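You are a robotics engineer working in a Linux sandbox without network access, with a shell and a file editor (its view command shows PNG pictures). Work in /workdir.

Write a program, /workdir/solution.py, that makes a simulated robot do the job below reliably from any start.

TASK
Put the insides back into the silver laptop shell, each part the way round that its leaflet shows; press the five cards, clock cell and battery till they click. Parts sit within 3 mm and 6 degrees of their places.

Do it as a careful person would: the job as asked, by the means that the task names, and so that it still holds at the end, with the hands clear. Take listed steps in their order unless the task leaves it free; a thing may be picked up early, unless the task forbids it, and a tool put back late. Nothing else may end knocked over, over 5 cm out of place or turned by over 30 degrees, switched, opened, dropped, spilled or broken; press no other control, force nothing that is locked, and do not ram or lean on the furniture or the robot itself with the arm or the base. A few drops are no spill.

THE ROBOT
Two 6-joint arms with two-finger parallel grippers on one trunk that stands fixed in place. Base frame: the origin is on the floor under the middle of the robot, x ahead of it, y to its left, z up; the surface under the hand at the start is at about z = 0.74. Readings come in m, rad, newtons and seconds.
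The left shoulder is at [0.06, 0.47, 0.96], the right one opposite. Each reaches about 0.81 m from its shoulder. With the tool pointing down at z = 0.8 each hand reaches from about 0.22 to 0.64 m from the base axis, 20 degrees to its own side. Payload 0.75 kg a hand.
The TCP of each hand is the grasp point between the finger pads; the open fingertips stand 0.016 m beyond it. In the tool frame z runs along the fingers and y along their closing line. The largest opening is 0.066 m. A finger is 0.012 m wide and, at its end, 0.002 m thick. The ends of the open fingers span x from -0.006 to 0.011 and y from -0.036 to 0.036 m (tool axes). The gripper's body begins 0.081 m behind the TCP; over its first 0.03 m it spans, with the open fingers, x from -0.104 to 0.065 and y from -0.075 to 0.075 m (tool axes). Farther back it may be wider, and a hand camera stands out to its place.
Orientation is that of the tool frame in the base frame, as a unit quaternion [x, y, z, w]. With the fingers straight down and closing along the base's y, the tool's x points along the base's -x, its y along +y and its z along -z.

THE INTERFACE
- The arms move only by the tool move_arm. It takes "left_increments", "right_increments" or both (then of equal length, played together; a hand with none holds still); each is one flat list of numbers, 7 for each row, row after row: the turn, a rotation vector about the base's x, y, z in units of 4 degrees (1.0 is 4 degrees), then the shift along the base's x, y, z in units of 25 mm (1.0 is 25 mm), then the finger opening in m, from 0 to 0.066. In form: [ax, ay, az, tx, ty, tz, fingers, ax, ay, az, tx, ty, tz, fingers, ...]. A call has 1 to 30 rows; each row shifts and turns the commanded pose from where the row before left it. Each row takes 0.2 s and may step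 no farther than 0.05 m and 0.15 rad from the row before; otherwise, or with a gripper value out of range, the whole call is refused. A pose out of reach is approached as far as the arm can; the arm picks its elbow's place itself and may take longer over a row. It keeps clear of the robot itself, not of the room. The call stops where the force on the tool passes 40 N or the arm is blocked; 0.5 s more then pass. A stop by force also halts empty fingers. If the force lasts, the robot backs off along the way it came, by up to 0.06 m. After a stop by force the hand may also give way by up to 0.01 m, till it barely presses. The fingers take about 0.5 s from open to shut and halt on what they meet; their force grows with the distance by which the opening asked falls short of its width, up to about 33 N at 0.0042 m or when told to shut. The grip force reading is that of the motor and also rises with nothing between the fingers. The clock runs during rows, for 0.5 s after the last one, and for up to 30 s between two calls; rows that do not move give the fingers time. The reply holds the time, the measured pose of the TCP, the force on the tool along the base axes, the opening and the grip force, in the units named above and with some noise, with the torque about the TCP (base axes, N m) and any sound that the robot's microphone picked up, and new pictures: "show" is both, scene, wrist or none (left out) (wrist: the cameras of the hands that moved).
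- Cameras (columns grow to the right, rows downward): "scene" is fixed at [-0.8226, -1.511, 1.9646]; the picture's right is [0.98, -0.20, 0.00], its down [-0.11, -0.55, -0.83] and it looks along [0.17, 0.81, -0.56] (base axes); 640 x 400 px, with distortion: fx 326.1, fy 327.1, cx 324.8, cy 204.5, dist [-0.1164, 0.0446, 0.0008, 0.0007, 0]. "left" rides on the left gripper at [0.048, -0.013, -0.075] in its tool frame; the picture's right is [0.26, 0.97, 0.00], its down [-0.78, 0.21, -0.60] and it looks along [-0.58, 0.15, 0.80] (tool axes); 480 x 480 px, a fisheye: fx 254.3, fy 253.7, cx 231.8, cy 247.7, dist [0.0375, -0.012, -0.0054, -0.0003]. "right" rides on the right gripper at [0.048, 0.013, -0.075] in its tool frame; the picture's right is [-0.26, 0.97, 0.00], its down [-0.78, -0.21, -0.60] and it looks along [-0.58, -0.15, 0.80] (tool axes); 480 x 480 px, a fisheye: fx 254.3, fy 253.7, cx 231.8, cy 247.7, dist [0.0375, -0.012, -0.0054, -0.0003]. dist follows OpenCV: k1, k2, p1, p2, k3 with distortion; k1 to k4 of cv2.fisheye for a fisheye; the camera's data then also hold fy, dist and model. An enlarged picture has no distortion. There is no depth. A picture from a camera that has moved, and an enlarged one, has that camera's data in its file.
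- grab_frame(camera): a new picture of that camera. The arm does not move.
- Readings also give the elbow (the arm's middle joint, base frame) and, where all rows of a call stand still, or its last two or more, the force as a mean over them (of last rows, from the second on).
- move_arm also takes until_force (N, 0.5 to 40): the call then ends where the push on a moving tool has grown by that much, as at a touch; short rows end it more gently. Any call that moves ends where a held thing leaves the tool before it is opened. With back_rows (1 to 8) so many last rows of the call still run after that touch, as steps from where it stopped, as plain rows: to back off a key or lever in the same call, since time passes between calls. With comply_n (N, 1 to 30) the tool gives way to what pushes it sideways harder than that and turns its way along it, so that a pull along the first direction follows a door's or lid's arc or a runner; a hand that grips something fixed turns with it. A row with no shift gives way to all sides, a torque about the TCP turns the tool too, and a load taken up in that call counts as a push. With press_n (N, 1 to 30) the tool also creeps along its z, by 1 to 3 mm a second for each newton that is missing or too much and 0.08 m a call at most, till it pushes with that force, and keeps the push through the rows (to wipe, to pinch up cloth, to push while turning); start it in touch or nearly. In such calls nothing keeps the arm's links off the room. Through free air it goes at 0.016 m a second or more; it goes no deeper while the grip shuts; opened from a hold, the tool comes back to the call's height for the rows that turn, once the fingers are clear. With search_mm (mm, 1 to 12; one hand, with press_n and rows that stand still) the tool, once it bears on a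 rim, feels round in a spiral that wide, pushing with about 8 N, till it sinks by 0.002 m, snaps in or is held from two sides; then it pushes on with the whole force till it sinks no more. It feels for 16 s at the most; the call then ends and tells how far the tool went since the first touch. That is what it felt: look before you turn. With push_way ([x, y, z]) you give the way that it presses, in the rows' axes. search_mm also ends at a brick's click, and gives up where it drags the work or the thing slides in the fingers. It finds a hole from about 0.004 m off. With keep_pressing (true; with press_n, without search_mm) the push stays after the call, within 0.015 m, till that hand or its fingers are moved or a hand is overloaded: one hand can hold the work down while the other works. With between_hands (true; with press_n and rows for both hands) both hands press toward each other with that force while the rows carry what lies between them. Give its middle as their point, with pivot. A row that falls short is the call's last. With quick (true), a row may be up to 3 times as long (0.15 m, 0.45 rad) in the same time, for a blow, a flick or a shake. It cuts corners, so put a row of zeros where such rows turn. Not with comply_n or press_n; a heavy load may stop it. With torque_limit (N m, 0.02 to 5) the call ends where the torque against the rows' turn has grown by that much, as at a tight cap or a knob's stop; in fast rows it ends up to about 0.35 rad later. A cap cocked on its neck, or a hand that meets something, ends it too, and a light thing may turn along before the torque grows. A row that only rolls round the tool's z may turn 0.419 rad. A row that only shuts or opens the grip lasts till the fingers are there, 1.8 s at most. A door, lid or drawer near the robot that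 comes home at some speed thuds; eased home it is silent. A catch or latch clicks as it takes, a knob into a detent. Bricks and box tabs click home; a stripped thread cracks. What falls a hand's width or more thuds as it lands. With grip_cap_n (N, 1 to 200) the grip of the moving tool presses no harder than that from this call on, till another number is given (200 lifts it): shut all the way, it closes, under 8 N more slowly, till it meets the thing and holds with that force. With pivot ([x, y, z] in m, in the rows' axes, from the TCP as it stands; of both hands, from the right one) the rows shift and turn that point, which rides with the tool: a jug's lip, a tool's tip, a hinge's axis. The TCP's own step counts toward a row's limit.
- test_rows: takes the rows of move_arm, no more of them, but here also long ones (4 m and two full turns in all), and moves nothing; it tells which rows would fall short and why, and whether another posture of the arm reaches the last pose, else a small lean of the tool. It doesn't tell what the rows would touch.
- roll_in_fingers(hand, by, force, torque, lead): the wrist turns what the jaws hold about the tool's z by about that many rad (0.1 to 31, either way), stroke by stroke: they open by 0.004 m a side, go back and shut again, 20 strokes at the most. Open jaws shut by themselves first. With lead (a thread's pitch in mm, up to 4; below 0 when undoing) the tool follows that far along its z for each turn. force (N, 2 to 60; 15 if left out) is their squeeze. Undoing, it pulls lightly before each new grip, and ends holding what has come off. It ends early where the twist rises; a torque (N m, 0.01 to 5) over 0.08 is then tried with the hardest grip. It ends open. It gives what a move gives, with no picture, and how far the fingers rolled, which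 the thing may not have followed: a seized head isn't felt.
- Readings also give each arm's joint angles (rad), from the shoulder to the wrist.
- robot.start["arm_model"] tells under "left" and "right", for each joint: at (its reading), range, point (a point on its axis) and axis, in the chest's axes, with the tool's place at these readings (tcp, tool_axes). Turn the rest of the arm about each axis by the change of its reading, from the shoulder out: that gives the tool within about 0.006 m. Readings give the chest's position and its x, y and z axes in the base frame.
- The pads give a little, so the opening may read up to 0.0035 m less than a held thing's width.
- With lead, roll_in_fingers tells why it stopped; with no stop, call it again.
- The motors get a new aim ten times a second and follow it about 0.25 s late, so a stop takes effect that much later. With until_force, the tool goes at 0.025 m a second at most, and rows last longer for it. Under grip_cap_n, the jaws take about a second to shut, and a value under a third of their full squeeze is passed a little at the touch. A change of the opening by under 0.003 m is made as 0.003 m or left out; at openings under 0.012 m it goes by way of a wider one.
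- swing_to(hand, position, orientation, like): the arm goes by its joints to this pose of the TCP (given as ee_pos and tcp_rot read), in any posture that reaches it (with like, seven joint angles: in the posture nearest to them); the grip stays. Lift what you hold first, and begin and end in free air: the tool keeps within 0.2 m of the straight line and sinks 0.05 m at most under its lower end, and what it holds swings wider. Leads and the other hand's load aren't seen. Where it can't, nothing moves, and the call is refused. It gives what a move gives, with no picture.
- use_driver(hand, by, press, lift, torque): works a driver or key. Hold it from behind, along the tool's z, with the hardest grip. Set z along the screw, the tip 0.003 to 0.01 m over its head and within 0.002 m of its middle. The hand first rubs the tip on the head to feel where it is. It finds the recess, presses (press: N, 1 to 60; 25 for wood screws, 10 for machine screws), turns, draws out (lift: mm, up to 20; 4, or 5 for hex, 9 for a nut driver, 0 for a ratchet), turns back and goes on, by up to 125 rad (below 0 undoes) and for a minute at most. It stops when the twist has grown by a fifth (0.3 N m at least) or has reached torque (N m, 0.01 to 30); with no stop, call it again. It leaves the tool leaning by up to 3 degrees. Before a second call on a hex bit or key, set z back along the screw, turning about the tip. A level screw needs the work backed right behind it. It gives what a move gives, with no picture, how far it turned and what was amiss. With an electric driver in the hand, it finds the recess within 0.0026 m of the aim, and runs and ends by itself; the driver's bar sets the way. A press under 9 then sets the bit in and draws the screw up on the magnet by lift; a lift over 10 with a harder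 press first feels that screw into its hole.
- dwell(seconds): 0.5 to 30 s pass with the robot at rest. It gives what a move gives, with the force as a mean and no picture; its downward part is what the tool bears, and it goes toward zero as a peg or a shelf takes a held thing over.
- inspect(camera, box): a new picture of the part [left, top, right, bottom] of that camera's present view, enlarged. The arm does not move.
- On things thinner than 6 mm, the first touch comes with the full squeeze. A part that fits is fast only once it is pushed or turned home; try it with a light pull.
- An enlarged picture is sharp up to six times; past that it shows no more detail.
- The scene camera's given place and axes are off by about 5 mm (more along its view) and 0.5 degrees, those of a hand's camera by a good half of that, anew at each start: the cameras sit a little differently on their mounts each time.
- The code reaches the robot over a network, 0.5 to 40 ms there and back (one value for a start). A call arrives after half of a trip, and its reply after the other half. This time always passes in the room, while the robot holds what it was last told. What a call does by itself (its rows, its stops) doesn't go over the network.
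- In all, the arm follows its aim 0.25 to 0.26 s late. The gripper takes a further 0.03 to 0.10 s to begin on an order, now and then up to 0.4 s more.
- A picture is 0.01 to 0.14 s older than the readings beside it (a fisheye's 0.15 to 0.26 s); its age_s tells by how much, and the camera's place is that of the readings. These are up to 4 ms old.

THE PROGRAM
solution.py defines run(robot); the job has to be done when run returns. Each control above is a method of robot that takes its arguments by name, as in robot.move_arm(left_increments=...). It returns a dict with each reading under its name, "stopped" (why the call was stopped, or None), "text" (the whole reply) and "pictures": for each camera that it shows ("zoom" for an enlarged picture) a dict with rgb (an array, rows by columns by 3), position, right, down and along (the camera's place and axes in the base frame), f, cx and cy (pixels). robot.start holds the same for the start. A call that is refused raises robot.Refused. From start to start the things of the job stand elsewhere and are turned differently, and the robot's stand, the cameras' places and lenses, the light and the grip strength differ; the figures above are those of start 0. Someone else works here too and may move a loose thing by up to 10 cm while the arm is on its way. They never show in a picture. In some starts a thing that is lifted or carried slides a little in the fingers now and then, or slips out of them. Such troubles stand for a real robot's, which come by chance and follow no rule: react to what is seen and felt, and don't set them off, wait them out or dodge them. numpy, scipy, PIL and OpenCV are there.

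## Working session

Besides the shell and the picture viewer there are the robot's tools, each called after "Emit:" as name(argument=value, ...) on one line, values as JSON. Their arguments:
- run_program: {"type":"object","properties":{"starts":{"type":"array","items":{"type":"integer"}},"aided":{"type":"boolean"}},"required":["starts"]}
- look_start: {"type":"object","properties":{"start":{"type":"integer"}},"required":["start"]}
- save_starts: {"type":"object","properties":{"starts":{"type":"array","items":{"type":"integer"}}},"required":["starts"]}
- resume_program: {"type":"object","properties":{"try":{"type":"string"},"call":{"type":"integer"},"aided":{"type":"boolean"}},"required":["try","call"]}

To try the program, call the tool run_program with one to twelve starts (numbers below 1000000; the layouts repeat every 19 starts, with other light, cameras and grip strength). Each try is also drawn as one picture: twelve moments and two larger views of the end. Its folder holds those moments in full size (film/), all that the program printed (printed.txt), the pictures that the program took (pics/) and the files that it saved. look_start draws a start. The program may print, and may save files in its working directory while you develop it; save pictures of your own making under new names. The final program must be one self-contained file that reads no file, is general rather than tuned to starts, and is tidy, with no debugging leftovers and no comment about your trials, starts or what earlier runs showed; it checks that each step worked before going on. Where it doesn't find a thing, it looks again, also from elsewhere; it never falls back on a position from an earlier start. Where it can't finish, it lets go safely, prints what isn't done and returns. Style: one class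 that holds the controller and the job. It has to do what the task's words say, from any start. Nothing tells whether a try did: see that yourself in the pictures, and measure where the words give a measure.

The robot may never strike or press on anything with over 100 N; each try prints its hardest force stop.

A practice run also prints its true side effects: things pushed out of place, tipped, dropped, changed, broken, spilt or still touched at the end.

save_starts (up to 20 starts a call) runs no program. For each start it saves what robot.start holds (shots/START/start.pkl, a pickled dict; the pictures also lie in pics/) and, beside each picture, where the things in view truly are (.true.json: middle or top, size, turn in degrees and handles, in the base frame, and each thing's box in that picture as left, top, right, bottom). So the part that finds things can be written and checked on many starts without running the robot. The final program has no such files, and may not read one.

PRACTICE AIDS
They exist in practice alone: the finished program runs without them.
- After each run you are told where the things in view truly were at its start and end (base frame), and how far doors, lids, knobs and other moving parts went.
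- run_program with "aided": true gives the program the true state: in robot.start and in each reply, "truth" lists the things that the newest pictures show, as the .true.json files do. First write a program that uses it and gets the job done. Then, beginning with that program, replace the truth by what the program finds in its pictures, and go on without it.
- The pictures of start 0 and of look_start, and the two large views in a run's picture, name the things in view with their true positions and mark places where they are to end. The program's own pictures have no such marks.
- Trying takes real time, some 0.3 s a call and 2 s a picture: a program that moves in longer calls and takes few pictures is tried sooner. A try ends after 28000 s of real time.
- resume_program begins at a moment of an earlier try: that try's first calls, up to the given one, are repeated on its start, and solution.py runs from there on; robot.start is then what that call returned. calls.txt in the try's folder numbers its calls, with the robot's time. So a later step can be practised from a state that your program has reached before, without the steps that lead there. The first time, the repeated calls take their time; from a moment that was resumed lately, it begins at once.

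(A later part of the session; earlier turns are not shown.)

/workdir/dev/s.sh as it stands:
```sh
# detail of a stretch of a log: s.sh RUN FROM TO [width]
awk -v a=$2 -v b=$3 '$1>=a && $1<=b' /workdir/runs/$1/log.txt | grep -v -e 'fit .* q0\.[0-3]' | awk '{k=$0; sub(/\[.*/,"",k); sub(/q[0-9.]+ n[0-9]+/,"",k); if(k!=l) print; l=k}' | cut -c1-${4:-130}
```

```bash
cd /workdir; cat src/c_vision.py
```

```text
# Seeing. A view is an undistorted picture with its camera's pose; its fourth channel tells what is not hidden.

def project(view, points):
    local = apply(inverse(view.camera), points)
    return local[..., :2] / np.maximum(local[..., 2:], 1e-4) * view.focal + view.centre


def sample(image, pixels):
    pixels = np.clip(pixels, -9, 9999).astype(np.float32)
    return cv2.remap(image, pixels[..., 0], pixels[..., 1], cv2.INTER_LINEAR)


def tones(rgb):
    return np.log(np.asarray(rgb, np.float32) + 14)


def daylight(image, before):
    """How far the tones of the mat lie from its own colour; `before` where too little of it shows."""
    red, green, blue = np.moveaxis(image[::3, ::3, :3], 2, 0)
    mat = (blue - red > .25) & (green - red > .12) & (green > 4.3)
    return np.median(image[::3, ::3, :3][mat], 0) - tones(COLOURS['mat']) if mat.mean() > .15 else before


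def make_view(picture, camera, light):
    image = np.dstack([tones(picture['rgb']), np.ones(picture['rgb'].shape[:2], np.float32)])
    return SimpleNamespace(image=image, camera=camera, focal=picture['f'], centre=np.array([picture['cx'], picture['cy']]),
                           light=daylight(image, light))


def hide(view, bodies):
    """The view with convex bodies, given by their corners, marked as hiding what lies behind them."""
    mask = np.ones(view.image.shape[:2], np.uint8)
    for body in bodies:
        depth = apply(inverse(view.camera), body)[:, 2:] - .015
        ahead = depth[:, 0] > 0
        if ahead.any():
            cuts = body[ahead, None] + (body[~ahead] - body[ahead, None]) * depth[ahead, None] / (depth[ahead, None] - depth[~ahead])
            outline = project(view, np.vstack([body[ahead], cuts.reshape(-1, 3)]))
            cv2.fillConvexPoly(mask, cv2.convexHull(np.int32(np.clip(outline, -3e4, 3e4))), 0)
    image = view.image.copy()
    image[..., 3] *= mask
    return SimpleNamespace(**{**vars(view), 'image': image})


def cast(eye, points):
    """Where the rays from the eye through the points meet the plane z = 0."""
    return eye[:2] + (points[..., :2] - eye[:2]) * eye[2] / np.maximum(eye[2] - points[..., 2:], 1e-3)


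def paint(solids, eye, origin, size, step):
    """The face seen at each cell of the plane z = 0: 2 i + 1 on top of solid i, 2 i + 2 on its side, else 0."""
    faces = np.zeros(np.ceil(size[::-1] / step).astype(int) + 1, np.int16)
    levels = sorted({z for solid in solids for z in (solid.low, solid.high)})

    def fill(points, face):
        outline = np.rint((cast(eye, points) - origin) / step * 8).astype(np.int32)
        cv2.fillConvexPoly(faces, cv2.convexHull(outline), face, shift=3)

    for below, above in zip(levels[:1] + levels, levels):
        for index, solid in enumerate(solids):
            if solid.low <= below < above <= solid.high:
                fill(np.vstack([level(solid, below), level(solid, above)]), 2 * index + 2)
        for index, solid in enumerate(solids):
            if solid.high == above:
                fill(level(solid, above), 2 * index + 1)
    return faces


def edges(solids):
    """Start, end and solid of all level edges, and whether each is an upper one."""
    rings = [(index, level(solid, z), z == solid.high) for index, solid in enumerate(solids) for z in dict.fromkeys((solid.high, solid.low))]
    return (np.vstack([ring for _, ring, _ in rings]), np.vstack([np.roll(ring, -1, 0) for _, ring, _ in rings]),
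            np.concatenate([[index] * len(ring) for index, ring, _ in rings]),
            np.concatenate([[upper] * len(ring) for _, ring, upper in rings]))


PROFILE = 4


def match_edges(solids, place, view, step, reach):
    """For points on the visible edges: how well the picture agrees at each shift across the edge, in steps."""
    start, end, owner, upper = edges(solids)
    length = norm(end - start)
    ends = np.cumsum(length)
    at = np.arange(step, ends[-1], np.clip(ends[-1] / 1200, 2 * step, 7 * step))
    edge = np.searchsorted(ends, at)
    share = 1 - (ends[edge] - at) / length[edge]
    points = start[edge] + (end - start)[edge] * share[:, None]
    normals = np.cross(unit(end - start), UP)[edge]
    eye = apply(inverse(place), view.camera[:3, 3])
    keep = sample(view.image[..., 3], project(view, apply(place, points))[None])[0] > .99
    keep &= (upper[edge] | (((eye - points) * normals).sum(1) > 0)) & (norm(eye - points) < 2.5 * (eye[2] - points[:, 2]))
    if keep.sum() < 8:
        return None
    edge, share, points, normals = edge[keep], share[keep], points[keep], normals[keep]
    spots = cast(eye, points)
    origin = spots.min(0) - (PROFILE + 3) * step
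    faces = paint(solids, eye, origin, np.ptp(spots, axis=0) + (2 * PROFILE + 6) * step, step / 3)
    fine = np.arange(-3 * PROFILE - 3, 3 * PROFILE + 4)
    cells = np.rint((spots - origin)[:, None] * 3 / step + fine[:, None] * normals[:, None, :2]).astype(int)
    faces = faces[cells[..., 1], cells[..., 0]]
    keep = (faces[:, 3 * PROFILE + 1] - 1) // 2 == owner[edge]
    if keep.sum() < 8:
        return None
    edge, share, points, normals, spots, faces = (values[keep] for values in (edge, share, points, normals, spots, faces))

    pixel = np.median(norm(eye - points)) / view.focal
    image = cv2.GaussianBlur(view.image, (0, 0), max(.5, .7 * step / pixel))
    shifts = np.arange(-reach - PROFILE, reach + PROFILE + 1)
    line = np.c_[spots, np.zeros(len(spots))][:, None] + shifts[:, None] * normals[:, None] * step
    real = np.mean([sample(image, project(view, apply(place, line + np.cross(normals, UP)[:, None] * step * side)))
                    for side in (-1, 0, 1)], 0)
    palette = tones([(0, 0, 0)] + [np.multiply(COLOURS[solid.colour], shade) for solid in solids for shade in (1, .45)])
    drawn = palette[faces]
    tops = faces[:, 3:-3:3] % 2 == 1
    light = np.median((real[:, reach:-reach, :3] - drawn[:, 3:-3:3])[tops], 0) if tops.any() else np.zeros(3)
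    tint = light - view.light - np.mean(light - view.light)
    drawn += light - tint * max(0, 1 - .12 / (norm(tint) + 1e-6))
    mirrors = np.array([False] + [solid.colour == 'metal' for solid in solids for _ in SIDES])[faces]
    sheen = palette[faces] + (np.median(real[:, :reach + 2, :3].mean(2), 1)[:, None] - palette[faces].mean(2))[..., None]
    drawn = np.where(mirrors[..., None], sheen, drawn)
    drawn = np.where(((faces == 0) | mirrors & (faces % 2 == 0))[..., None], real[:, -3:, :3].mean(1)[:, None], drawn)
    drawn = gaussian_filter1d(drawn, 2.6, axis=1)[:, 3:-3:3]

    taper = np.hanning(2 * PROFILE + 2)[1:-1]
    expected = np.diff(drawn, axis=1)
    found = sliding_window_view(np.diff(real[..., :3], axis=1), 2 * PROFILE, axis=1)
    contrast = np.einsum('ntc,ntc,t->n', expected, expected, taper)[:, None]
    energy = np.einsum('nkct,nkct,t->nk', found, found, taper)
    scores = np.einsum('ntc,nkct,t->nk', expected, found, taper) / np.sqrt((contrast + 1e-6) * (energy + .03 * contrast + 4e-4))
    clear = sliding_window_view(real[..., 3], 2 * PROFILE + 1, axis=1)[..., 1:-1].min(2) > .95
    keep = clear[:, reach] & (contrast[:, 0] > np.where(mirrors.any(1), .003, .012))
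    depth = eye[2] - points[:, 2:]
    pull = (normals + UP * ((points - eye) * normals).sum(1)[:, None] / depth) * eye[2] / depth / step
    return SimpleNamespace(scores=(scores * clear)[keep], rows=np.c_[pull, np.cross(points, pull)][keep], owner=owner[edge][keep],
                           edge=edge[keep], share=share[keep], points=points[keep]) if keep.sum() >= 8 else None


def pick_peaks(scores, expected, spread):
    """The best shift near the expected one in each row of scores, and its score."""
    reach, rows = scores.shape[1] // 2, np.arange(len(scores))
    before, middle, after = scores[:, :-2], scores[:, 1:-1], scores[:, 2:]
    shifts = np.arange(1 - reach, reach) + np.clip((after - before) / np.maximum(4 * middle - 2 * before - 2 * after, 1e-6), -.5, .5)
    peaks = np.where((middle >= before) & (middle > after), np.maximum(middle, 0), 0)
    best = np.argmax(peaks ** 3 / (1 + ((shifts - expected[:, None]) / spread) ** 2), 1)
    return shifts[rows, best], peaks[rows, best]


def best_slide(scores, rows, doubt):
    """The shift and turn in the plane, out of a lattice of them, that brings the most edges into agreement."""
    reach = scores.shape[1] // 2
    span = np.minimum(reach / np.maximum(np.percentile(np.abs(rows), 90, axis=0), 1e-9), 2.5 * doubt)
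    lattice = np.mgrid[-1:1:13j, -1:1:13j, 0:1, 0:1, 0:1, -1:1:9j].reshape(6, -1).T * span
    shifts = np.clip(np.rint(lattice @ rows.T).astype(int), -reach - 1, reach + 1)
    gains = np.pad(np.maximum(scores, 0) ** 3, ((0, 0), (1, 1)))
    return lattice[np.argmax(gains[np.arange(len(rows)), shifts + reach + 1].sum(1) - np.square(lattice / doubt).sum(1) / 2)]


def fit(solids, guess, views, doubt, error=4 * MM):
    """Fits a shape's pose to its edges in the views. `doubt` is the guess's spread along and about its own axes."""
    finest = max(.2 * MM, min(1.25 * apply(inverse(guess), view.camera[:3, 3])[2] / view.focal for view in views))
    coarsest = max(error / 8, finest)
    steps = np.geomspace(coarsest, finest, int(np.log(coarsest / finest) / np.log(2.2) + 1.9))
    place, prior = guess, np.diag(1 / np.square(doubt))
    for stage, step in enumerate([coarsest, *steps[1:], finest]):
        matches = [match for view in views for match in [match_edges(solids, place, view, step, 6 if stage else 10)] if match]
        if not matches:
            return SimpleNamespace(pose=guess, quality=0, count=0, information=np.zeros((6, 6)))
        scores, rows, owner = (np.concatenate([getattr(match, key) for match in matches]) for key in ('scores', 'rows', 'owner'))
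        back = difference(inverse(place) @ guess, np.eye(4))
        change = np.zeros(6) if stage else best_slide(scores, rows, np.array(doubt))
        for spread in (3, 3, 2, 2, 1.5, 1, .8, .8):
            shifts, peaks = pick_peaks(scores, rows @ change, spread)
            weights = np.clip(2 * peaks - .7, 0, 1) / (1 + ((shifts - rows @ change) / spread) ** 2) ** 2 / (2 + len(rows) / 100)
            information = rows.T * weights @ rows
            change = np.linalg.solve(information + prior, rows.T * weights @ shifts + prior @ back)
        place = place @ nudged(np.eye(4), change)
    agrees = (peaks > .55) & (np.abs(shifts - rows @ change) < 1.8)
    weights = 1 / np.sqrt(np.bincount(owner)[owner] + 4)
    return SimpleNamespace(pose=place, quality=agrees @ weights / weights.sum(), count=agrees.sum(), information=information)


def refit(solids, guess, views, doubt, error=4 * MM):
    """A fit that, as long as it comes out poor, is begun anew from beside the guess."""
    best = fit(solids, guess, views, doubt, error)
    score = 1.45 * best.quality * best.count
    for x, y in ((1, 0), (-1, 0), (0, 1), (0, -1)):
        if best.quality < .75:
            again = fit(solids, guess @ flat(.7 * error * x, .7 * error * y, 0), views, doubt, error / 2)
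            if again.quality * again.count > score:
                best, score = again, again.quality * again.count
    return best


def doubts(kind, shift, height, tilt, yaw):
    """The spread of a guess. The round cell shows no turn, and a plate on edge shows little of its height and tilt."""
    if 'upright' in kind:
        shift, height, tilt = shift + .002, height / 5, tilt / 5
    return [shift, shift, height, tilt, tilt, .001 if 'cell' in kind else yaw]


def marking(view, solid, place):
    """How widely the tones on top of a solid differ."""
    points = np.linspace(.05, .82, 24)[:, None, None] * footprint([solid], .004) + UP * solid.high
    shades = sample(view.image, project(view, apply(place, points)))
    return np.ptp(np.percentile(shades[shades[..., 3] > .99, 1], (3, 97))) if shades[..., 3].max() > .99 else 0


def face_up(view, found):
    return found.quality > .55 and marking(view, SHAPES[found.kind][0], found.pose) > .35


def handedness(view, place):
    """How much more a hinge looks like the right one than like the left one, in standard deviations."""
    x, y = MM * np.array(np.meshgrid(np.arange(-15, 16), np.arange(-17, 18)))
    image = hide(view, [apply(place, corners([solid])) for solid in SHAPES['hinge'][1:]]).image
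    image = cv2.GaussianBlur(image, (0, 0), .4 * MM * view.focal / norm(view.camera[:3, 3] - place[:3, 3]))
    image = sample(image, project(view, apply(place, np.dstack([x, y, 0 * x + .002]))))
    seen = cv2.erode(np.float32(image[..., 3] > .99), np.ones((3, 3)))
    fine, coarse = (cv2.GaussianBlur(image[..., 1] * seen, (0, 0), size) / (cv2.GaussianBlur(seen, (0, 0), size) + 1e-6)
                    for size in (.7, 2.5))
    pattern = np.vstack([-MOTTLING[::-1, ::-1], np.zeros((7, 15)), MOTTLING]) * seen[1::2, 1::2]
    return (np.tanh((fine - coarse) / .015)[1::2, 1::2] * pattern).sum() / (np.linalg.norm(pattern) + 1e-6)


SHINY = ('silver', 'steel', 'metal', 'chrome', 'brass', 'black', 'soot')
HUES = np.float32([[1 / 3, 1, 0], [1 / 3, -1, -1], [1 / 3, 0, 1]])


def survey(view, centre, half, step):
    """The view on a level square round a point: how much each cell is like each colour, the light taken from the mat."""
    line = np.arange(-half, half, step)
    image = cv2.GaussianBlur(view.image, (0, 0), max(.3, .4 * step * view.focal / norm(view.camera[:3, 3] - centre)))
    image = sample(image, project(view, centre + np.dstack([*np.meshgrid(line, line), np.zeros((len(line), len(line)))])))
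    seen = image[..., 3] > .99
    features = (image[..., :3] - view.light) @ HUES
    likeness = {}
    for name, colour in COLOURS.items():
        hue = tones(colour) @ HUES
        apart = (features - hue) / np.float32([.3 if name in SHINY else .22, *(.06 + .12 * norm(hue[1:])) * np.array([1, 1.3])])
        likeness[name] = np.float16(seen / (1 + np.square(apart).sum(2) / 5) ** 2)
    likeness[''] = np.maximum(likeness['mat'], likeness['pink'])
    return SimpleNamespace(likeness=likeness, seen=seen, origin=centre - (half, half, 0), step=step)


def discount(plan, eye, things):
    """Makes what a survey shows of known things count as background."""
    solids = join(moved(thing.solids, flat(0, 0, -plan.origin[2]) @ thing.pose) for thing in things)
    cells = len(plan.seen)
    faces = paint(solids, eye - UP * plan.origin[2], plan.origin[:2], np.full(2, cells * plan.step), plan.step)[:cells, :cells]
    colours = np.array([-1] + [list(COLOURS).index(solid.colour) for solid in solids for _ in SIDES])[faces]
    known = np.max([np.float32(plan.likeness[name]) * cv2.dilate(np.uint8(colours == index), np.ones((5, 5)))
                    for index, name in enumerate(COLOURS)], 0)
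    for name in COLOURS:
        plan.likeness[name] *= np.where(known > 0, np.clip(.25 + 3 * (plan.likeness[name] - known), .25, 1), 1)
    plan.likeness[''] = np.maximum(plan.likeness[''], np.float16(known))


@cache
def stencils(kind, step):
    """For each turn of a shape and each of its colours: plus where the colour should be, minus round about."""
    solids = SHAPES[kind]
    radius = norm(corners(solids)[:, :2]).max()
    cells = 2 * int(radius / step + 4.5) + 1
    middle = (4 * cells - 1) / 2
    faces = paint(solids, UP * 99, np.full(2, -middle * step / 4), np.full(2, cells * step), step / 4)[:4 * cells, :4 * cells]
    names = np.array([''] + [solid.colour for solid in solids for _ in SIDES])[faces]
    around = cv2.dilate(np.uint8(faces > 0), np.ones((25, 25))) > 0
    areas = {name: around & (names == name) for name in sorted(set(names.flat)) if (names == name).sum() > 16 * 14}
    shares = np.sqrt([area.sum() for area in areas.values()])
    weights = np.dstack([area / area.sum() - .7 * (around & ~area) / (around & ~area).sum() for area in areas.values()])
    weights = 16 * weights.astype(np.float32)
    yaws = np.linspace(0, 360, 4 * int(radius / step * .7 + 1), endpoint=False) if 'cell' not in kind else [0.]
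    turned = (cv2.warpAffine(weights, cv2.getRotationMatrix2D((middle, middle), -yaw, 1), weights.shape[:2]) for yaw in yaws)
    turned = [cv2.split(cv2.resize(stencil, (cells, cells), interpolation=cv2.INTER_AREA)) for stencil in turned]
    return list(areas), shares / shares.sum(), np.radians(yaws), turned


def search(kind, plan, count=2):
    """The places in a survey that look most like a kind of thing, as (score, x, y, yaw)."""
    radius = norm(corners(SHAPES[kind])[:, :2]).max()
    shrink = max(1, int(np.sqrt(radius * .7 * MM) / 2.2 / plan.step + .5))
    step = plan.step * shrink
    names, shares, yaws, turned = stencils(kind, round(step, 5))
    size = len(plan.likeness['']) // shrink
    layers = [np.float32(plan.likeness[name][:size * shrink, :size * shrink]) for name in names]
    layers = [np.pad(cv2.resize(layer, (size, size), interpolation=cv2.INTER_AREA), len(turned[0][0]) // 2) for layer in layers]
    scores = np.array([sum(share * np.log(.08 + np.maximum(cv2.matchTemplate(layer, stencil, cv2.TM_CCORR), 0))
                           for layer, stencil, share in zip(layers, stencil_set, shares)) for stencil_set in turned])
    best, found = np.exp(scores.max(0)), []
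    for _ in range(count):
        row, column = np.unravel_index(best.argmax(), best.shape)
        found.append((best[row, column], *(plan.origin[:2] + np.array([column, row]) * step + (step - plan.step) / 2),
                      yaws[scores[:, row, column].argmax()]))
        cv2.circle(best, (int(column), int(row)), int(radius / step * .7), -1, -1)
    return found
```

```bash
cd /workdir; bash dev/s.sh 058_start40 640 970 170 | grep -v -e '> spot' -e hop | cut -c1-170 | head -150
```

```text
647    lower h 1.3 miss [-0.2  0.6 -1.3 -0.7] bear 6.1/5.4
649    STOPPED stopped in row 4 (left hand): the held thing left the tool; the commanded pose is now the measured one
652      fit ? q0.81 n511 [-0.1 -0.2 -0.9 | -0.0 0.1 0.1] z-0.6
652      fit reader q0.99 n453 [-0.7 0.2 0.8 | -0.9 0.2 -0.2] z-739.2
655      fit ? q0.78 n499 [1.2 -0.1 -0.9 | 0.1 0.1 -0.0] z-0.6
655      fit reader q1.00 n1124 [-0.7 0.3 -0.0 | -0.8 -0.6 -0.2] z-740.0
655    inspect reader True [-0.7 0.2 0.0 | -1.0 -0.5 -0.2][-0.7 0.2 -0.0 | 0.0 -0.0 -0.2]
655  > sweep
692 STATE caddy t=1438 cpu=149
694   at [379.4 445.7 -0.1 | 0.7 0.1 167.9] ([0.378, 0.445, 0.745], 168.0, 0)
698    lower h -0.2 miss [ 1.2 -0.1  0.2 -2.6] bear 2.6/5.7
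700    shove left 154.2 to [402.5 294.8 -0.1 | -0.6 -0.4 -146.2]
700 STATE caddy t=1497 cpu=151
702   at [403.1 296.0 0.3 | -0.4 -0.0 -146.8] ([0.402, 0.296, 0.745], -147.0, 0)
705    lower h -1.0 miss [ 0.9  0.1  1.  -2.1] bear 2.6/5.3
707    shove left 111.7 to [351.2 207.6 0.3 | -0.3 -0.2 -92.3]
707 STATE caddy t=1521 cpu=153
709   at [349.2 206.8 0.5 | -0.6 0.2 -92.9] ([0.349, 0.207, 0.745], -93.0, 0)
709  > stand_up caddy
713    lower h 0.1 miss [-0.7  0.9 -0.1 -3.2] bear 3.3/5.4
718  > follow_shell
720      fit ? q0.90 n808 [-3.2 0.5 0.1 | -0.0 0.1 0.2] z0.4
720 STATE upright caddy t=1559 cpu=155
722      fit upright caddy q1.00 n95 [-0.8 0.9 -0.1 | -0.0 -0.0 0.4] z0.2
722   at [347.8 175.0 0.2 | -0.0 -0.0 -91.7] ([0.348, 0.175, 0.775], 87.0, 90)
722    route upright caddy c3.9 left w9 tip[ 0.  0. 48.] lean0 RELAY [283.5 -13.3 4.3 | 0.0 0.0 177.9] 
722  > pick upright caddy
724      fit upright caddy q0.75 n259 [-0.6 -0.3 -0.0 | -0.0 -0.0 -0.8] z0.2
729    lower h 0.2 miss [-1.4  0.8 -0.2  2.1] bear 3.0/5.4
730    pinch gap 9.0 F 28.8
732      fit upright caddy q0.75 n150 [-0.3 1.3 -0.1 | -0.1 -0.1 -0.8] z16.4
732    route upright caddy c3.7 left w9 tip[ 0.3 -0.5 49. ] lean-0 RELAY [283.5 -13.3 4.3 | 0.0 0.0 177.9] 
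732  > put_down left
741    lower h -0.2 miss [ 0.1  0.3  0.2 -0.7] bear 5.5/4.3
744 STATE upright caddy t=1609 cpu=158
746      fit caddy q0.44 n27 [0.3 0.0 -0.1 | 0.0 0.1 0.4] z0.2
746      fit upright caddy q0.92 n141 [0.4 -0.0 -0.1 | -0.0 -0.1 -0.2] z4.2
746   at [283.0 -13.6 4.2 | 0.1 -0.0 177.8] ([0.283, -0.014, 0.779], -1.0, 90)
746    route upright caddy c0.5 right w9 tip[-0.   0.1 48.5] lean6 
746  > pick upright caddy
750      fit upright caddy q0.76 n293 [0.1 -0.2 -0.1 | -0.0 -0.0 0.7] z4.1
754    lower h 0.3 miss [-0.2 -0.3 -0.3 -1.1] bear 2.8/4.7
755    pinch gap 9.0 F 28.6
757      fit upright caddy q0.78 n130 [0.1 -0.9 0.4 | -0.6 -0.2 0.5] z20.3
757    route upright caddy c0.2 right w9 tip[-0.2  0.3 49.2] lean7 
757  > insert right
759      fit upright caddy q0.57 n98 [0.1 2.0 -0.2 | 0.2 0.0 0.1] z37.0
760      fit ? q0.73 n1001 [0.8 -0.6 0.0 | 0.0 -0.1 -0.0] z0.4
771    lower h 6.2 miss [-0.4  0.7 -6.2 -2.9] bear 5.4/5.0
779    lower h 6.6 miss [-0.7  0.5 -6.6 -2.6] bear 5.1/5.0
788    lower h 6.2 miss [-0.3 -0.2 -6.2 -1. ] bear 5.6/5.0
792    lower h 6.3 miss [ 0.1  0.4 -6.3 -4.6] bear 6.2/5.0
799    lower h 6.0 miss [-0.6  0.2 -6.  -1.8] bear 5.3/5.0
802    lower h 5.1 miss [ 0.8  0.6 -5.1 -6.7] bear 5.9/5.0
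812    lower h 6.5 miss [-0.3 -0.4 -6.5  0.2] bear 5.8/5.0
817    lower h 4.3 miss [ 1.1  0.2 -4.3 -7.4] bear 7.0/5.0
820    lower h 4.4 miss [ 0.5  0.5 -4.4 -1. ] bear 8.4/5.0
826    lower h 5.3 miss [-0.2  0.2 -5.3 -2.2] bear 5.0/5.0
833    lower h 3.7 miss [-0.1 -0.1 -3.7 -7.7] bear 5.5/5.0
833  > lay_down right
838      fit ? q0.75 n402 [0.5 -0.6 0.4 | -0.0 0.0 0.2] z0.8
838      fit caddy q1.00 n162 [0.0 -0.0 -1.4 | -0.5 -0.5 0.1] z-741.4
838    inspect caddy True [-0.0 -0.2 -1.2 | -0.5 -0.6 0.2][-0.0 -0.2 0.0 | -0.0 0.0 0.2]
838 STATE drive t=1766 cpu=160
840   at [313.8 -322.4 -1.0 | 0.1 0.1 -160.7] ([0.313, -0.322, 0.747], 19.0, 0)
843    lower h -0.9 miss [ 0.7  0.8  0.9 -1.5] bear 2.8/5.4
845    shove right 121.8 to [307.9 -422.5 -1.0 | -0.2 -0.1 146.9]
845 STATE drive t=1807 cpu=177
847   at [307.6 -422.7 -0.9 | -0.2 -0.2 146.8] ([0.306, -0.423, 0.747], -33.0, 0)
850    lower h 0.1 miss [ 2.6 -1.5 -0.1 -2.2] bear 3.4/5.6
852    shove right 74.0 to [349.8 -372.4 -0.9 | -0.2 -0.2 126.9]
852 STATE drive t=1824 cpu=179
854   at [346.6 -379.0 -0.9 | 0.1 -0.2 127.7] ([0.345, -0.379, 0.747], -52.0, 0)
857    lower h -0.9 miss [ 2.9  0.3  0.9 -1.9] bear 3.1/5.3
859    shove right 138.5 to [307.4 -262.8 -0.9 | -0.0 -0.2 88.1]
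859 STATE drive t=1846 cpu=181
861   at [311.2 -262.9 -0.3 | 0.1 -0.2 88.2] ([0.31, -0.263, 0.747], -92.0, 0)
861  > stand_up drive
865    lower h -0.3 miss [0.6 0.3 0.3 1. ] bear 3.4/6.3
870  > follow_shell
872      fit ? q0.86 n858 [6.6 0.4 0.4 | -0.0 -0.2 -0.5] z0.7
872 STATE upright drive t=1884 cpu=182
874      fit upright drive q0.98 n46 [0.2 -1.1 -0.0 | 0.0 0.0 0.1] z0.3
874   at [313.2 -198.4 0.3 | -0.0 0.0 87.7] ([0.313, -0.198, 0.804], 87.0, 90)
874    route upright drive c3.8 right w13 tip[  0.   0. 104.] lean0 RELAY [284.1 -25.6 4.3 | -0.0 0.0 -2.4] 
874  > pick upright drive
877      fit upright drive q0.51 n138 [0.2 -0.1 0.1 | 0.0 -0.0 -0.1] z0.4
881    lower h -0.2 miss [ 0.3  0.1  0.2 -0.3] bear 2.7/5.3
882    pinch gap 12.1 F 28.9
884      fit upright drive q0.55 n75 [1.5 0.2 -0.1 | 0.4 0.1 0.6] z16.8
884    route upright drive c3.7 right w13 tip[ -0.5   0.5 104.6] lean-1 RELAY [284.1 -25.6 4.3 | -0.0 0.0 -2.4] 
884  > put_down right
886    lower h 21.1 miss [ -7.1  -5.4 -21.1   2.7] bear 21.8/6.5
889 STATE upright drive t=1920 cpu=186
890    TEXT heard: thud
891      fit upright drive q0.65 n31 [4.6 7.1 -0.0 | -0.0 0.0 0.3] z4.3
891   at [296.1 -13.4 4.3 | -0.0 0.0 -2.2] ([0.433, 0.466, 0.064], 84.0, 90)
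891    route upright drive c0.4 left w13 tip[ -0.   -0.1 104.5] lean6 
891  > pick upright drive
894      fit upright drive q0.45 n58 [3.6 1.3 0.0 | -0.0 -0.0 1.1] z4.3
899    lower h -0.6 miss [-0.2  0.1  0.6 -1.1] bear 2.4/5.2
900    pinch gap 0.0 F 22.5
903   SETBACK in pick the fingers missed it
903 LETGO RuntimeError: the fingers missed it
903  > follow_shell
905      fit ? q0.88 n965 [0.2 0.2 -0.0 | 0.1 -0.0 -0.1] z0.3
905 STATE upright drive t=1956 cpu=187
907      fit upright drive q0.69 n80 [11.8 2.6 -0.0 | -0.0 0.1 -0.7] z4.3
907   at [310.6 -11.4 4.3 | -0.0 0.0 -1.8] ([0.433, 0.466, 0.064], 84.0, 90)
907    route upright drive c1.2 left w13 tip[ -0.   -0.7 106.9] lean36 
907  > pick upright drive
909   SETBACK in pick it has moved
909 LETGO RuntimeError: it has moved
909  > follow_shell
911      fit ? q0.87 n923 [-0.1 -0.2 -0.2 | 0.1 -0.0 0.0] z0.1
911 STATE upright drive t=1968 cpu=188
913      fit upright drive q0.57 n45 [4.0 2.6 -0.0 | -0.0 0.0 -0.6] z4.3
913   at [314.7 -8.9 4.3 | -0.1 0.0 -2.5] ([0.433, 0.466, 0.064], 84.0, 90)
913    route upright drive c1.6 left w13 tip[ -0.    0.1 104.5] lean6 
913  > pick upright drive
916   SETBACK in pick it has moved
916 LETGO RuntimeError: it has moved
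916  > follow_shell
918      fit ? q0.90 n1078 [-0.3 -0.6 -0.3 | -0.0 0.0 -0.0] z0.0
918 STATE upright drive t=1985 cpu=189
920      fit upright drive q0.55 n44 [2.9 0.3 -0.0 | -0.0 0.0 -0.4] z4.3
920    examine upright drive False q0.55 [317.7 -8.7 4.3 | -0.1 0.1 -2.9] [([0.433, 0.466, 0.064], 84.0, 90)]
923      fit upright drive q0.40 n47 [6.3 -1.7 0.0 | 0.0 0.0 -5.0] z4.3
923    examine upright drive False q0.35 [311.1 -10.5 4.3 | -0.0 0.0 -1.4] [([0.433, 0.466, 0.064], 84.0, 90)]
926    examine drive False q0.27 [296.2 -258.0 0.6 | 0.1 -0.0 0.1] [([0.433, 0.466, 0.064], 84.0, 90)]
928  > sweep
964   SETBACK in locate it was not found
964 LETGO RuntimeError: it was not found
964  > follow_shell
966      fit ? q0.88 n870 [-0.1 1.1 -0.5 | -0.0 -0.0 0.0] z-0.1
966 STATE speaker t=2089 cpu=206
968   at [729.3 -265.8 0.6 | 0.0 -0.3 -1.2] ([0.716, 0.337, 0.746], -43.0, 0) ([0.728, -0.267, 0.746], 179.0, 0)
968    route speaker c5.4 right w38 tip[ 1.2 -0.   8.9] lean36 RELAY [367.0 -249.7 0.3 | -0.0 0.0 117.5] 
968  > pick speaker
```

View /workdir/runs/058_start40/film.png

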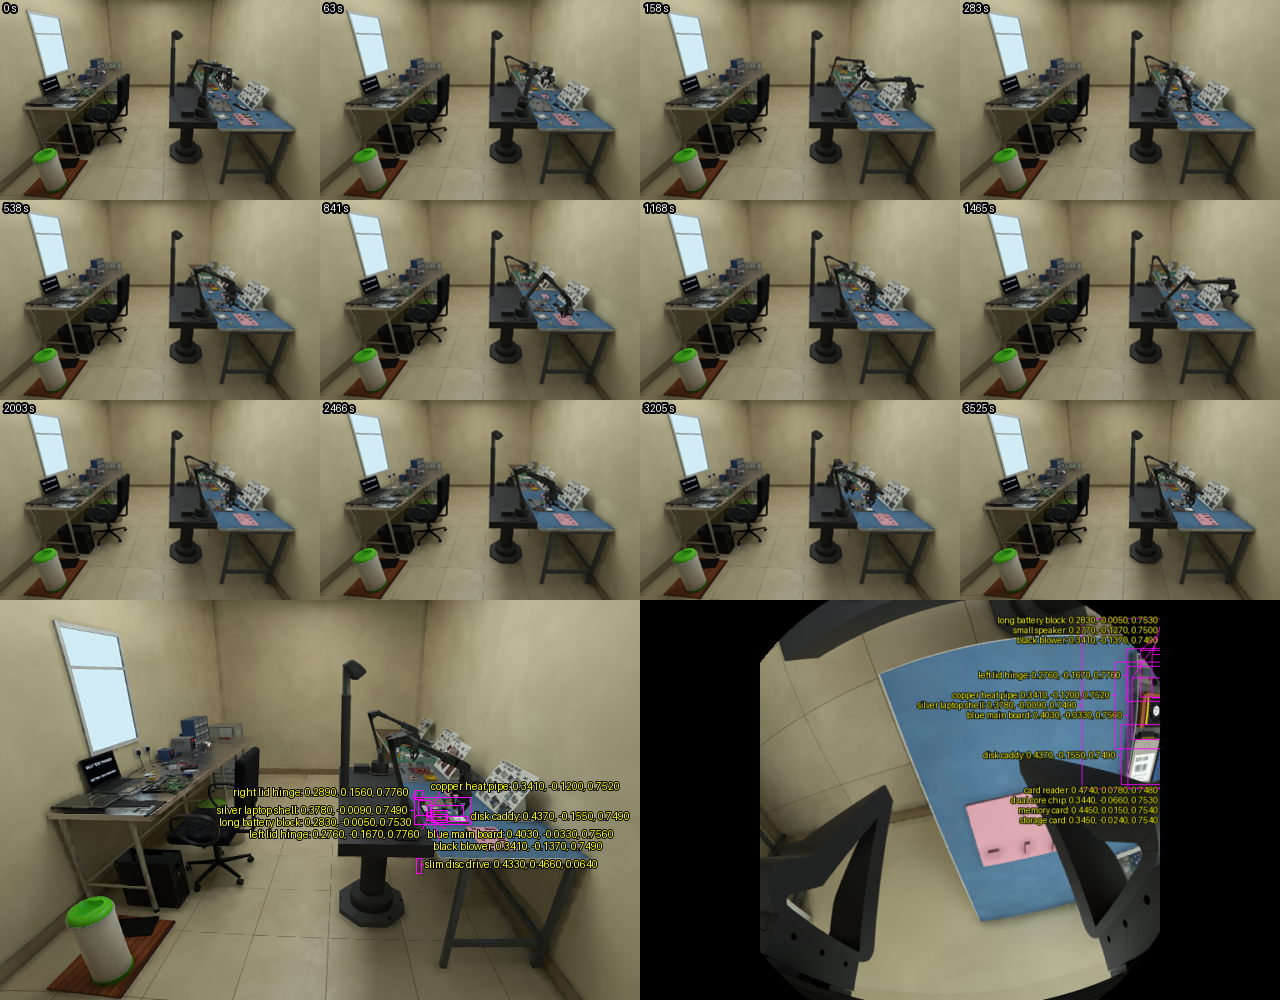

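```bash
cd /workdir; sed -n '880,892p' runs/058_start40/calls.txt; cat dev/sf.py; ls runs/058_start40/pics | awk -F_ '$1>=870 && $1<=895'
```

```text
880 1903.4 s move_arm
881 1904.7 s move_arm
882 1905.8 s move_arm
883 1907.5 s move_arm
884 1907.7 s inspect
885 1914.3 s move_arm
886 1916.4 s move_arm
887 1917.5 s move_arm
888 1919.0 s move_arm
889 1920.5 s move_arm
890 1925.0 s move_arm
891 1925.2 s inspect
892 1932.9 s move_arm
exec(open('dev/sw.py').read())
def unpack(d): rgb,m=d['image'];return SimpleNamespace(**{**d,'image':np.dstack([tones(rgb),m.astype(np.float32)])})
def loadfit(r,n):
    n,_,j=str(n).partition('.');fs=sorted(glob.glob('%s/fit%04d_*.pkl'%(r,int(n))),key=lambda f:int(f.split('_')[-1][:-4]))
    N,k,V,solids,guess,P,doubt,error=pickle.load(open(fs[int(j or 0)],'rb'));return SimpleNamespace(kind=k,views=[unpack(v) for v in V],solids=solids,guess=guess,pose=P,doubt=doubt,error=error)
def lastrun(s=None): return sorted(glob.glob('runs/*_start%s'%(s or '*')))[-1]
if __name__=='__main__':
    r=sys.argv[1] if '/' in sys.argv[1] else lastrun(sys.argv[1].strip('-'));ims=[];lb=[]
    for n in sys.argv[2:]:
        f=loadfit(r,n.strip('cr'))
        for v in f.views: ims.append(overlay(v,[(f.solids,f.pose)],crop='c' in n,raw='r' in n));lb.append(n+f.kind)
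    sheet(ims,cols=min(4,len(ims)),size=400 if len(ims)>3 else 480,labels=lb)
```

```bash
cd /workdir; python3 dev/sf.py runs/058_start40 874 877 884 891
```

```text
(no output)
```

View /tmp/a.png

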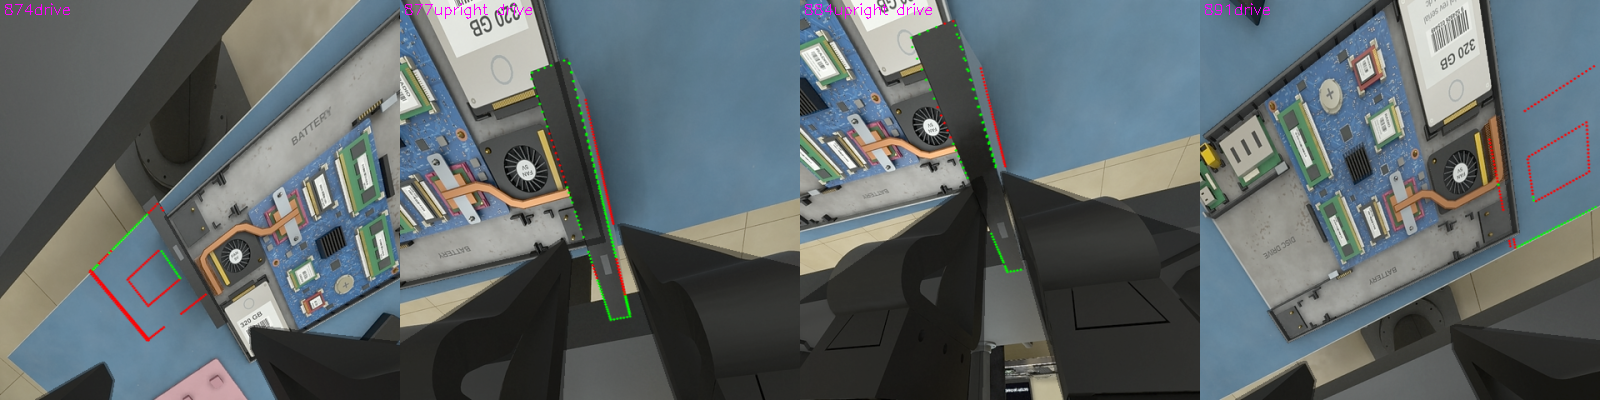

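```bash
cd /workdir; bash dev/s.sh 058_start31 80 640 190 | grep -v -e '> spot' -e hop -e 'fit ?' -e 'fit memory' -e ' > pick' -e ' > insert' -e lower | cut -c1-190 | head -190
```

```text
83   at [264.8 629.0 0.0 | -0.1 0.3 154.0] ([0.26, 0.629, 0.745], 154.0, 0)
90    pinch gap 59.1 F 19.0
120 STATE jack t=275 cpu=74
122   at [289.0 -257.7 0.1 | -0.0 -0.1 -111.9] ([0.287, -0.258, 0.747], -112.0, 0)
122    route jack c0.8 right w12 tip[-0.  -0.1  7. ] lean6 
124      fit jack q0.59 n136 [-0.5 0.2 -0.9 | -0.4 -0.1 0.0] z-0.8
128    pinch gap 11.2 F 13.4
130      fit jack q0.61 n78 [-0.2 -1.0 -0.9 | -0.3 -0.9 -0.2] z16.3
130    route jack c0.4 right w12 tip[ 0.3 -0.9  8.3] lean6 
133      fit jack q0.69 n90 [-0.0 -0.0 -0.1 | -0.3 -0.0 -0.0] z32.0
149      fit jack q0.96 n118 [0.1 -0.0 1.3 | 0.6 0.2 0.4] z-738.7
152      fit jack q0.96 n277 [0.1 -0.2 0.2 | -0.1 0.4 0.0] z-739.8
152    inspect jack True [0.2 -0.2 0.2 | -0.1 0.2 0.1][0.2 -0.2 0.0 | -0.0 0.0 0.1]
152 STATE board t=335 cpu=76
154   at [322.9 458.6 -0.8 | -0.2 -0.1 -88.2] ([0.318, 0.458, 0.748], -88.0, 0) ([0.355, -0.264, 0.744], -4.0, 0)
154    route board c0.5 left w26 tip[-0.  -0.1  5.5] lean6 
156      fit board q0.87 n446 [-0.0 0.2 -0.0 | 0.0 -0.1 -0.0] z-0.8
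161    pinch gap 25.4 F 33.1
163      fit board q0.80 n351 [-0.1 0.1 0.1 | 0.1 0.1 -0.0] z17.4
163    route board c0.2 left w26 tip[0.1 0.8 6.7] lean6 
167      fit board q0.83 n363 [0.0 0.0 -0.0 | 0.0 -0.0 0.0] z35.2
187      fit board q0.96 n669 [0.0 0.2 -0.3 | 0.1 -0.4 -0.0] z-740.3
187    inspect board True [0.1 0.2 -0.4 | 0.1 -0.3 -0.0][0.0 0.2 0.0 | 0.0 -0.0 -0.0]
187 STATE chip t=391 cpu=77
189   at [541.3 -339.0 13.5 | 0.1 -0.2 1.8] ([0.54, -0.337, 0.755], 2.0, 0)
189    route chip c8.4 right w35 tip[-0.   0.6 -0.1] lean6 RELAY [333.2 -4.2 4.0 | 0.0 0.0 -1.6] 
191      fit chip q0.89 n649 [0.5 0.1 -0.3 | 0.6 0.4 0.0] z13.2
196    pinch gap 34.4 F 9.7
198      fit chip q0.86 n558 [0.3 -0.1 -0.4 | 0.0 0.0 0.4] z30.1
198    route chip c8.0 right w35 tip[-0.3  0.6  1.2] lean6 RELAY [333.2 -4.2 4.0 | 0.0 0.0 -1.6] 
198  > put_down right
215 STATE chip t=450 cpu=86
217   at [334.0 -3.8 6.7 | 0.0 0.3 -1.6] ([0.331, -0.004, 0.746], -2.0, 0)
217    route chip c1.1 left w35 tip[-0.  -0.6 -0.1] lean6 
220      fit chip q0.92 n639 [-0.8 0.3 -0.7 | -0.3 0.1 0.0] z6.0
223    pinch gap 34.3 F 9.8
225      fit chip q0.92 n562 [-0.2 0.3 -0.4 | -0.0 -0.2 -0.3] z21.4
225    route chip c0.5 left w35 tip[0.2 0.2 0.9] lean6 
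227      fit chip q0.90 n552 [0.0 -0.1 -0.2 | -0.4 0.0 -0.1] z40.3
240      fit chip q0.75 n166 [0.2 -0.2 0.3 | -0.2 -0.6 -0.3] z-739.7
242      fit chip q0.83 n461 [0.2 -0.2 -0.5 | 0.4 -0.8 -0.4] z-740.5
242    inspect chip True [0.2 -0.2 -0.5 | 0.4 -0.7 -0.4][0.2 -0.2 0.0 | -0.0 0.0 -0.4]
242 STATE pipe t=504 cpu=88
244   at [507.2 521.5 4.0 | -1.5 -1.1 -87.7] ([0.503, 0.52, 0.753], -88.0, 0)
244    route pipe c0.8 left w8 tip[-10.   28.    9.5] lean0 
247      fit pipe q0.73 n281 [0.5 -0.3 0.3 | -0.1 0.5 0.0] z4.2
251    pinch gap 7.2 F 25.4
253      fit pipe q0.66 n187 [0.1 0.2 1.3 | -1.3 -0.2 0.2] z21.5
253    route pipe c0.5 left w8 tip[-9.5 27.5  9.9] lean-0 
255      fit pipe q0.59 n157 [-0.1 -0.2 -0.4 | 0.0 -1.1 0.1] z34.0
280      fit pipe q0.79 n457 [0.5 -0.1 -2.4 | -0.2 -1.4 -0.2] z-742.4
282      fit pipe q0.74 n953 [0.1 -0.2 -1.1 | -0.4 -1.4 0.1] z-741.1
282    inspect pipe True [0.2 -0.3 -1.1 | -0.9 -1.4 -0.0][0.1 -0.2 0.0 | 0.0 0.0 0.1]
282 STATE memory t=576 cpu=90
284   at [535.6 -142.9 11.8 | -0.0 0.3 -88.1] ([0.533, -0.141, 0.754], -88.0, 0)
284    route memory c8.3 right w30 tip[-0.   0.9  0.7] lean12 RELAY [333.6 16.6 4.0 | 0.0 0.0 -1.5] 
292    pinch gap 29.4 F 9.7
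294    route memory c8.0 right w30 tip[-0.3 -0.3 -0.4] lean12 RELAY [333.6 16.6 4.0 | 0.0 0.0 -1.5] 
294  > put_down right
306 STATE memory t=644 cpu=101
308   at [333.4 17.8 4.2 | 0.5 -0.0 -1.5] ([0.33, 0.018, 0.745], -1.0, 0)
308    route memory c1.4 left w30 tip[-0.  -0.4  0.2] lean6 
321    pinch gap 29.3 F 10.0
323    route memory c0.8 left w30 tip[ 0.  -0.8  0.6] lean6 
346    inspect memory True [-0.0 -0.4 1.4 | 0.1 -0.3 0.2][-0.0 -0.4 -0.0 | 0.0 0.0 0.2]
349    TEXT heard: snap
350    press memory True
350 STATE memory t=723 cpu=102
352   at [537.5 -207.8 11.3 | 0.6 0.4 91.9] ([0.387, 0.107, 0.754], -91.0, 0)
352    route memory c8.2 right w30 tip[-0.  -0.9  0.7] lean12 RELAY [333.9 16.3 4.0 | 0.0 -0.0 178.4] 
362    pinch gap 29.4 F 9.7
364    route memory c7.9 right w30 tip[ 0.4 -0.5  1. ] lean11 RELAY [333.9 16.3 4.0 | 0.0 -0.0 178.4] 
364  > put_down right
382 STATE memory t=800 cpu=113
384   at [334.2 17.1 4.3 | 0.4 -0.7 178.4] ([0.387, 0.107, 0.754], -91.0, 0)
384    route memory c1.4 left w30 tip[0.  0.4 0.2] lean-6 
393    pinch gap 29.4 F 9.9
395    route memory c0.5 left w30 tip[ 0.1 -0.2  1.1] lean-6 
414    inspect memory True [-0.3 -0.5 1.3 | -0.1 -0.1 -0.5][-0.3 -0.6 -0.0 | 0.0 -0.0 -0.5]
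417    TEXT heard: snap
418    press memory True
418 STATE cell t=867 cpu=114
420   at [447.5 -273.3 12.3 | -0.0 -0.0 0.0]
420    route cell c1.4 right w20 tip[ 1.5 -2.7  2.8] lean30 
423      fit cell q1.00 n190 [-0.5 0.3 0.2 | 0.0 0.0 -0.0] z12.6
427    pinch gap 19.1 F 8.2
429      fit cell q0.96 n115 [-0.2 -0.5 -0.1 | -0.3 0.1 0.0] z30.4
429    route cell c0.8 right w20 tip[ 1.3 -1.4  2.9] lean30 
431    STOPPED stopped in row 15 (right hand): the held thing left the tool; the commanded pose is now the measured one
431   SETBACK in insert it slipped out of the fingers
431 LETGO RuntimeError: it slipped out of the fingers
431  > follow_shell
434 STATE cell t=910 cpu=120
437    examine cell False q0.14 [384.0 -105.6 0.2 | 0.0 -0.0 -79.7] []
439    examine fallen cell False q0.15 [383.9 -104.7 0.1 | 0.0 -0.0 -79.7] []
443    marking 0.39 metal
443    examine cell True q0.94 [384.8 -134.7 -5.6 | -0.0 0.0 -0.0] []
443   at [384.8 -134.7 -5.6 | -0.0 0.0 -0.0]
443    route cell c1.7 right w20 tip[-3.1  0.   2.8] lean30 
445      fit cell q0.97 n190 [-0.1 0.2 1.6 | 0.1 0.1 0.0] z-4.0
451    pinch gap 19.0 F 8.2
453      fit cell q0.99 n124 [-0.0 0.2 0.3 | 0.9 -0.0 -0.0] z12.6
453    route cell c0.6 right w20 tip[-1.5 -0.1  6.4] lean30 
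454    STOPPED stopped in row 15 (right hand): the held thing left the tool; the commanded pose is now the measured one
454   SETBACK in insert it slipped out of the fingers
454 LETGO RuntimeError: it slipped out of the fingers
454  > follow_shell
457 STATE cell t=956 cpu=122
459    marking 0.25 metal
459    examine cell False q0.63 [316.0 59.8 7.2 | -0.4 -0.1 -61.6] []
461    examine fallen cell True q0.52 [311.2 55.5 5.8 | 0.7 -0.8 -61.6] []
461    route fallen cell c9.7 left w24 tip[ 1.2 -0.   0.2] lean-6 RELAY [273.1 57.3 4.0 | 0.0 0.0 -31.6] ROUGH
472    pinch gap 5.7 F 7.5
473  > put_down left
480 STATE cell t=1006 cpu=133
482    examine cell False q0.43 [279.2 60.7 7.8 | 0.0 0.9 -31.4] []
484    examine fallen cell False q0.37 [278.6 64.5 7.9 | -0.7 1.0 -31.4] []
488  > sweep
527    marking 1.13 metal
527    examine cell True q0.58 [263.3 -0.8 12.0 | 0.2 0.1 -0.0] []
527   at [263.3 -0.8 12.0 | 0.2 0.1 -0.0]
527    route cell c0.9 left w20 tip[-0.   0.   0.3] lean0 
529      fit cell q0.47 n47 [0.4 0.2 1.9 | 0.0 0.0 -0.0] z13.9
529   SETBACK in pick it has moved
529 LETGO RuntimeError: it has moved
530  > follow_shell
532   SETBACK in register the shell is not where it was
534 STATE cell t=1129 cpu=155
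536    marking 0.27 metal
536    examine cell False q0.57 [264.0 3.5 16.0 | 0.4 0.5 0.0] []
538    examine fallen cell False q0.47 [263.8 3.4 16.1 | 0.3 0.5 0.0] []
543  > sweep
579   SETBACK in locate it was not found
579 LETGO RuntimeError: it was not found
579  > follow_shell
581 STATE modem t=1238 cpu=175
583   at [445.8 -210.2 12.5 | 0.3 -0.1 91.9]
583    route modem c5.2 right w22 tip[-3.   0.   2.6] lean36 
586      fit modem q0.99 n843 [0.6 0.6 0.3 | 0.1 0.2 0.0] z12.7
591    pinch gap 21.5 F 9.9
593      fit modem q0.99 n697 [-0.1 0.3 -1.0 | 0.4 1.3 -0.0] z28.1
593    route modem c8.4 right w22 tip[-1.6 -0.3  3.4] lean34 RELAY [307.9 23.1 4.0 | 0.0 0.0 -60.1] 
593  > put_down right
595    STOPPED stopped in row 26 (right hand): the held thing left the tool; the commanded pose is now the measured one
595   SETBACK in put_down it slipped out of the fingers
595 LETGO RuntimeError: it slipped out of the fingers
595  > follow_shell
598 STATE modem t=1286 cpu=180
600    examine modem False q0.29 [333.6 -15.9 5.1 | 0.3 1.3 -35.7] []
602    examine fallen modem False q0.23 [337.4 -13.0 5.5 | -0.2 0.3 -35.9] []
607    marking 1.13 red
607    examine modem True q1.00 [340.9 -21.7 4.9 | -0.6 0.4 -35.5] []
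607   at [340.9 -21.7 4.9 | -0.6 0.4 -35.5]
607    route modem c2.0 left w26 tip[-0.  -0.8  0.7] lean12 
610      fit modem q1.00 n851 [-0.3 0.5 -0.6 | -0.5 -0.0 0.1] z4.2
618    pinch gap 25.3 F 9.2
620      fit modem q0.96 n652 [-0.3 -0.3 -0.4 | -0.8 -0.1 0.4] z19.1
620    route modem c0.5 left w26 tip[ 0.3 -0.5  1.6] lean11 
622      fit modem q0.99 n666 [0.2 0.2 -0.0 | 0.8 -0.0 -0.0] z40.5
638      fit modem q0.86 n273 [-0.1 -0.1 2.0 | -0.5 0.3 1.8] z-738.0
638    inspect modem True [-0.1 -0.1 2.2 | -0.5 0.3 1.8][-0.1 -0.1 0.0 | -0.0 -0.0 1.8]
```

```bash
cd /workdir; ls runs/058_start31/pics | awk -F_ '$1>=425 && $1<=490' | tr '\n' ' '; ls runs/058_start31/pics | wc -l; ls runs/058_start31/ | grep -e 'fit04[3-9]' -e 'mark' | tr '\n' ' '; cat dev/sw.py | head -40; cat dev/sm.py
```

```text
430_zoom.json 430_zoom.png 433_zoom.json 433_zoom.png 442_zoom.json 442_zoom.png 444_zoom.json 444_zoom.png 445_zoom.json 445_zoom.png 461_zoom.json 461_zoom.png 468_zoom.json 468_zoom.png 471_zoom.json 471_zoom.png 477_zoom.json 477_zoom.png 482_zoom.json 482_zoom.png 486_zoom.json 486_zoom.png 488_zoom.json 488_zoom.png 490_zoom.json 490_zoom.png 830
fit0434_97.pkl fit0445_98.pkl fit0453_99.pkl fit0457_100.pkl mark0443.pkl mark0459.pkl mark0527.pkl mark0536.pkl mark0607.pkl exec(open('dev/vis.py').read())
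def loadV(r):
    V,n,shell,truth=pickle.load(open(r+'/V.pkl','rb'));out=[]
    for d in V:
        rgb,m=d['image'];out.append(SimpleNamespace(**{**d,'image':np.dstack([tones(rgb),m.astype(np.float32)])}))
    l=0
    for v in out: l=v.light=daylight(v.image,l)
    return out,n,shell,truth
RUNS=['runs/032_start%d'%s for s in (0,1,2,4,5,6,7,8)]
NAMES={'shell':'shell','board':'main board','blower':'blower','caddy':'caddy','drive':'drive','reader':'reader','port':'port board','jack':'jack','speaker':'speaker','hinge':'hinge','pipe':'heat pipe','chip':'core chip','battery':'battery','memory':'memory','storage':'storage','modem':'modem','radio':'radio','cell':'cell'}
def mosaic(V,step=.001):
    X,Y=np.meshgrid(np.arange(.85,.12,-step),np.arange(.8,-.72,-step),indexing='ij');P=np.dstack([X,Y,0*X+.748]);best=np.full(X.shape,-9.);out=np.zeros(X.shape+(3,),np.uint8)
    for v in V:
        im=sample(v.image,project(v,P));r=unit(P-v.camera[:3,3]);s=np.where(im[...,3]>.99,-r[...,2],-10);m=s>best;best[m]=s[m];out[m]=np.clip(np.exp(im[m][:,:3])-14,0,255)
    return out
REST={'chip':.0145,'memory':.0135,'storage':.0135,'modem':.0135,'radio':.0135,'cell':.0135}
def good_views(V,p,n=3):
    o=[]
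    for v in V:
        u=project(v,p)
        if np.all(np.abs(u-240)<215) and v.image[int(u[1]),int(u[0]),3]>.5: o.append((unit(p-v.camera[:3,3])[2],v))
    return [v for _,v in sorted(o,key=lambda a:a[0])[:n]]
# show views of markings: sm.py runs/X:240 ...
__name__='x'
exec(open('dev/sf.py').read())
ims=[];lb=[]
for a in sys.argv[1:]:
    r,n=a.split(':');N,k,V,solids,P,*_=pickle.load(open('runs/%s/mark%04d.pkl'%(r,int(n)),'rb'))
    ims.append(overlay(unpack(V[0]),[(solids,P)],crop=False,raw=True));lb.append(a)
sheet(ims,cols=min(4,len(ims)),size=330,labels=lb)
```

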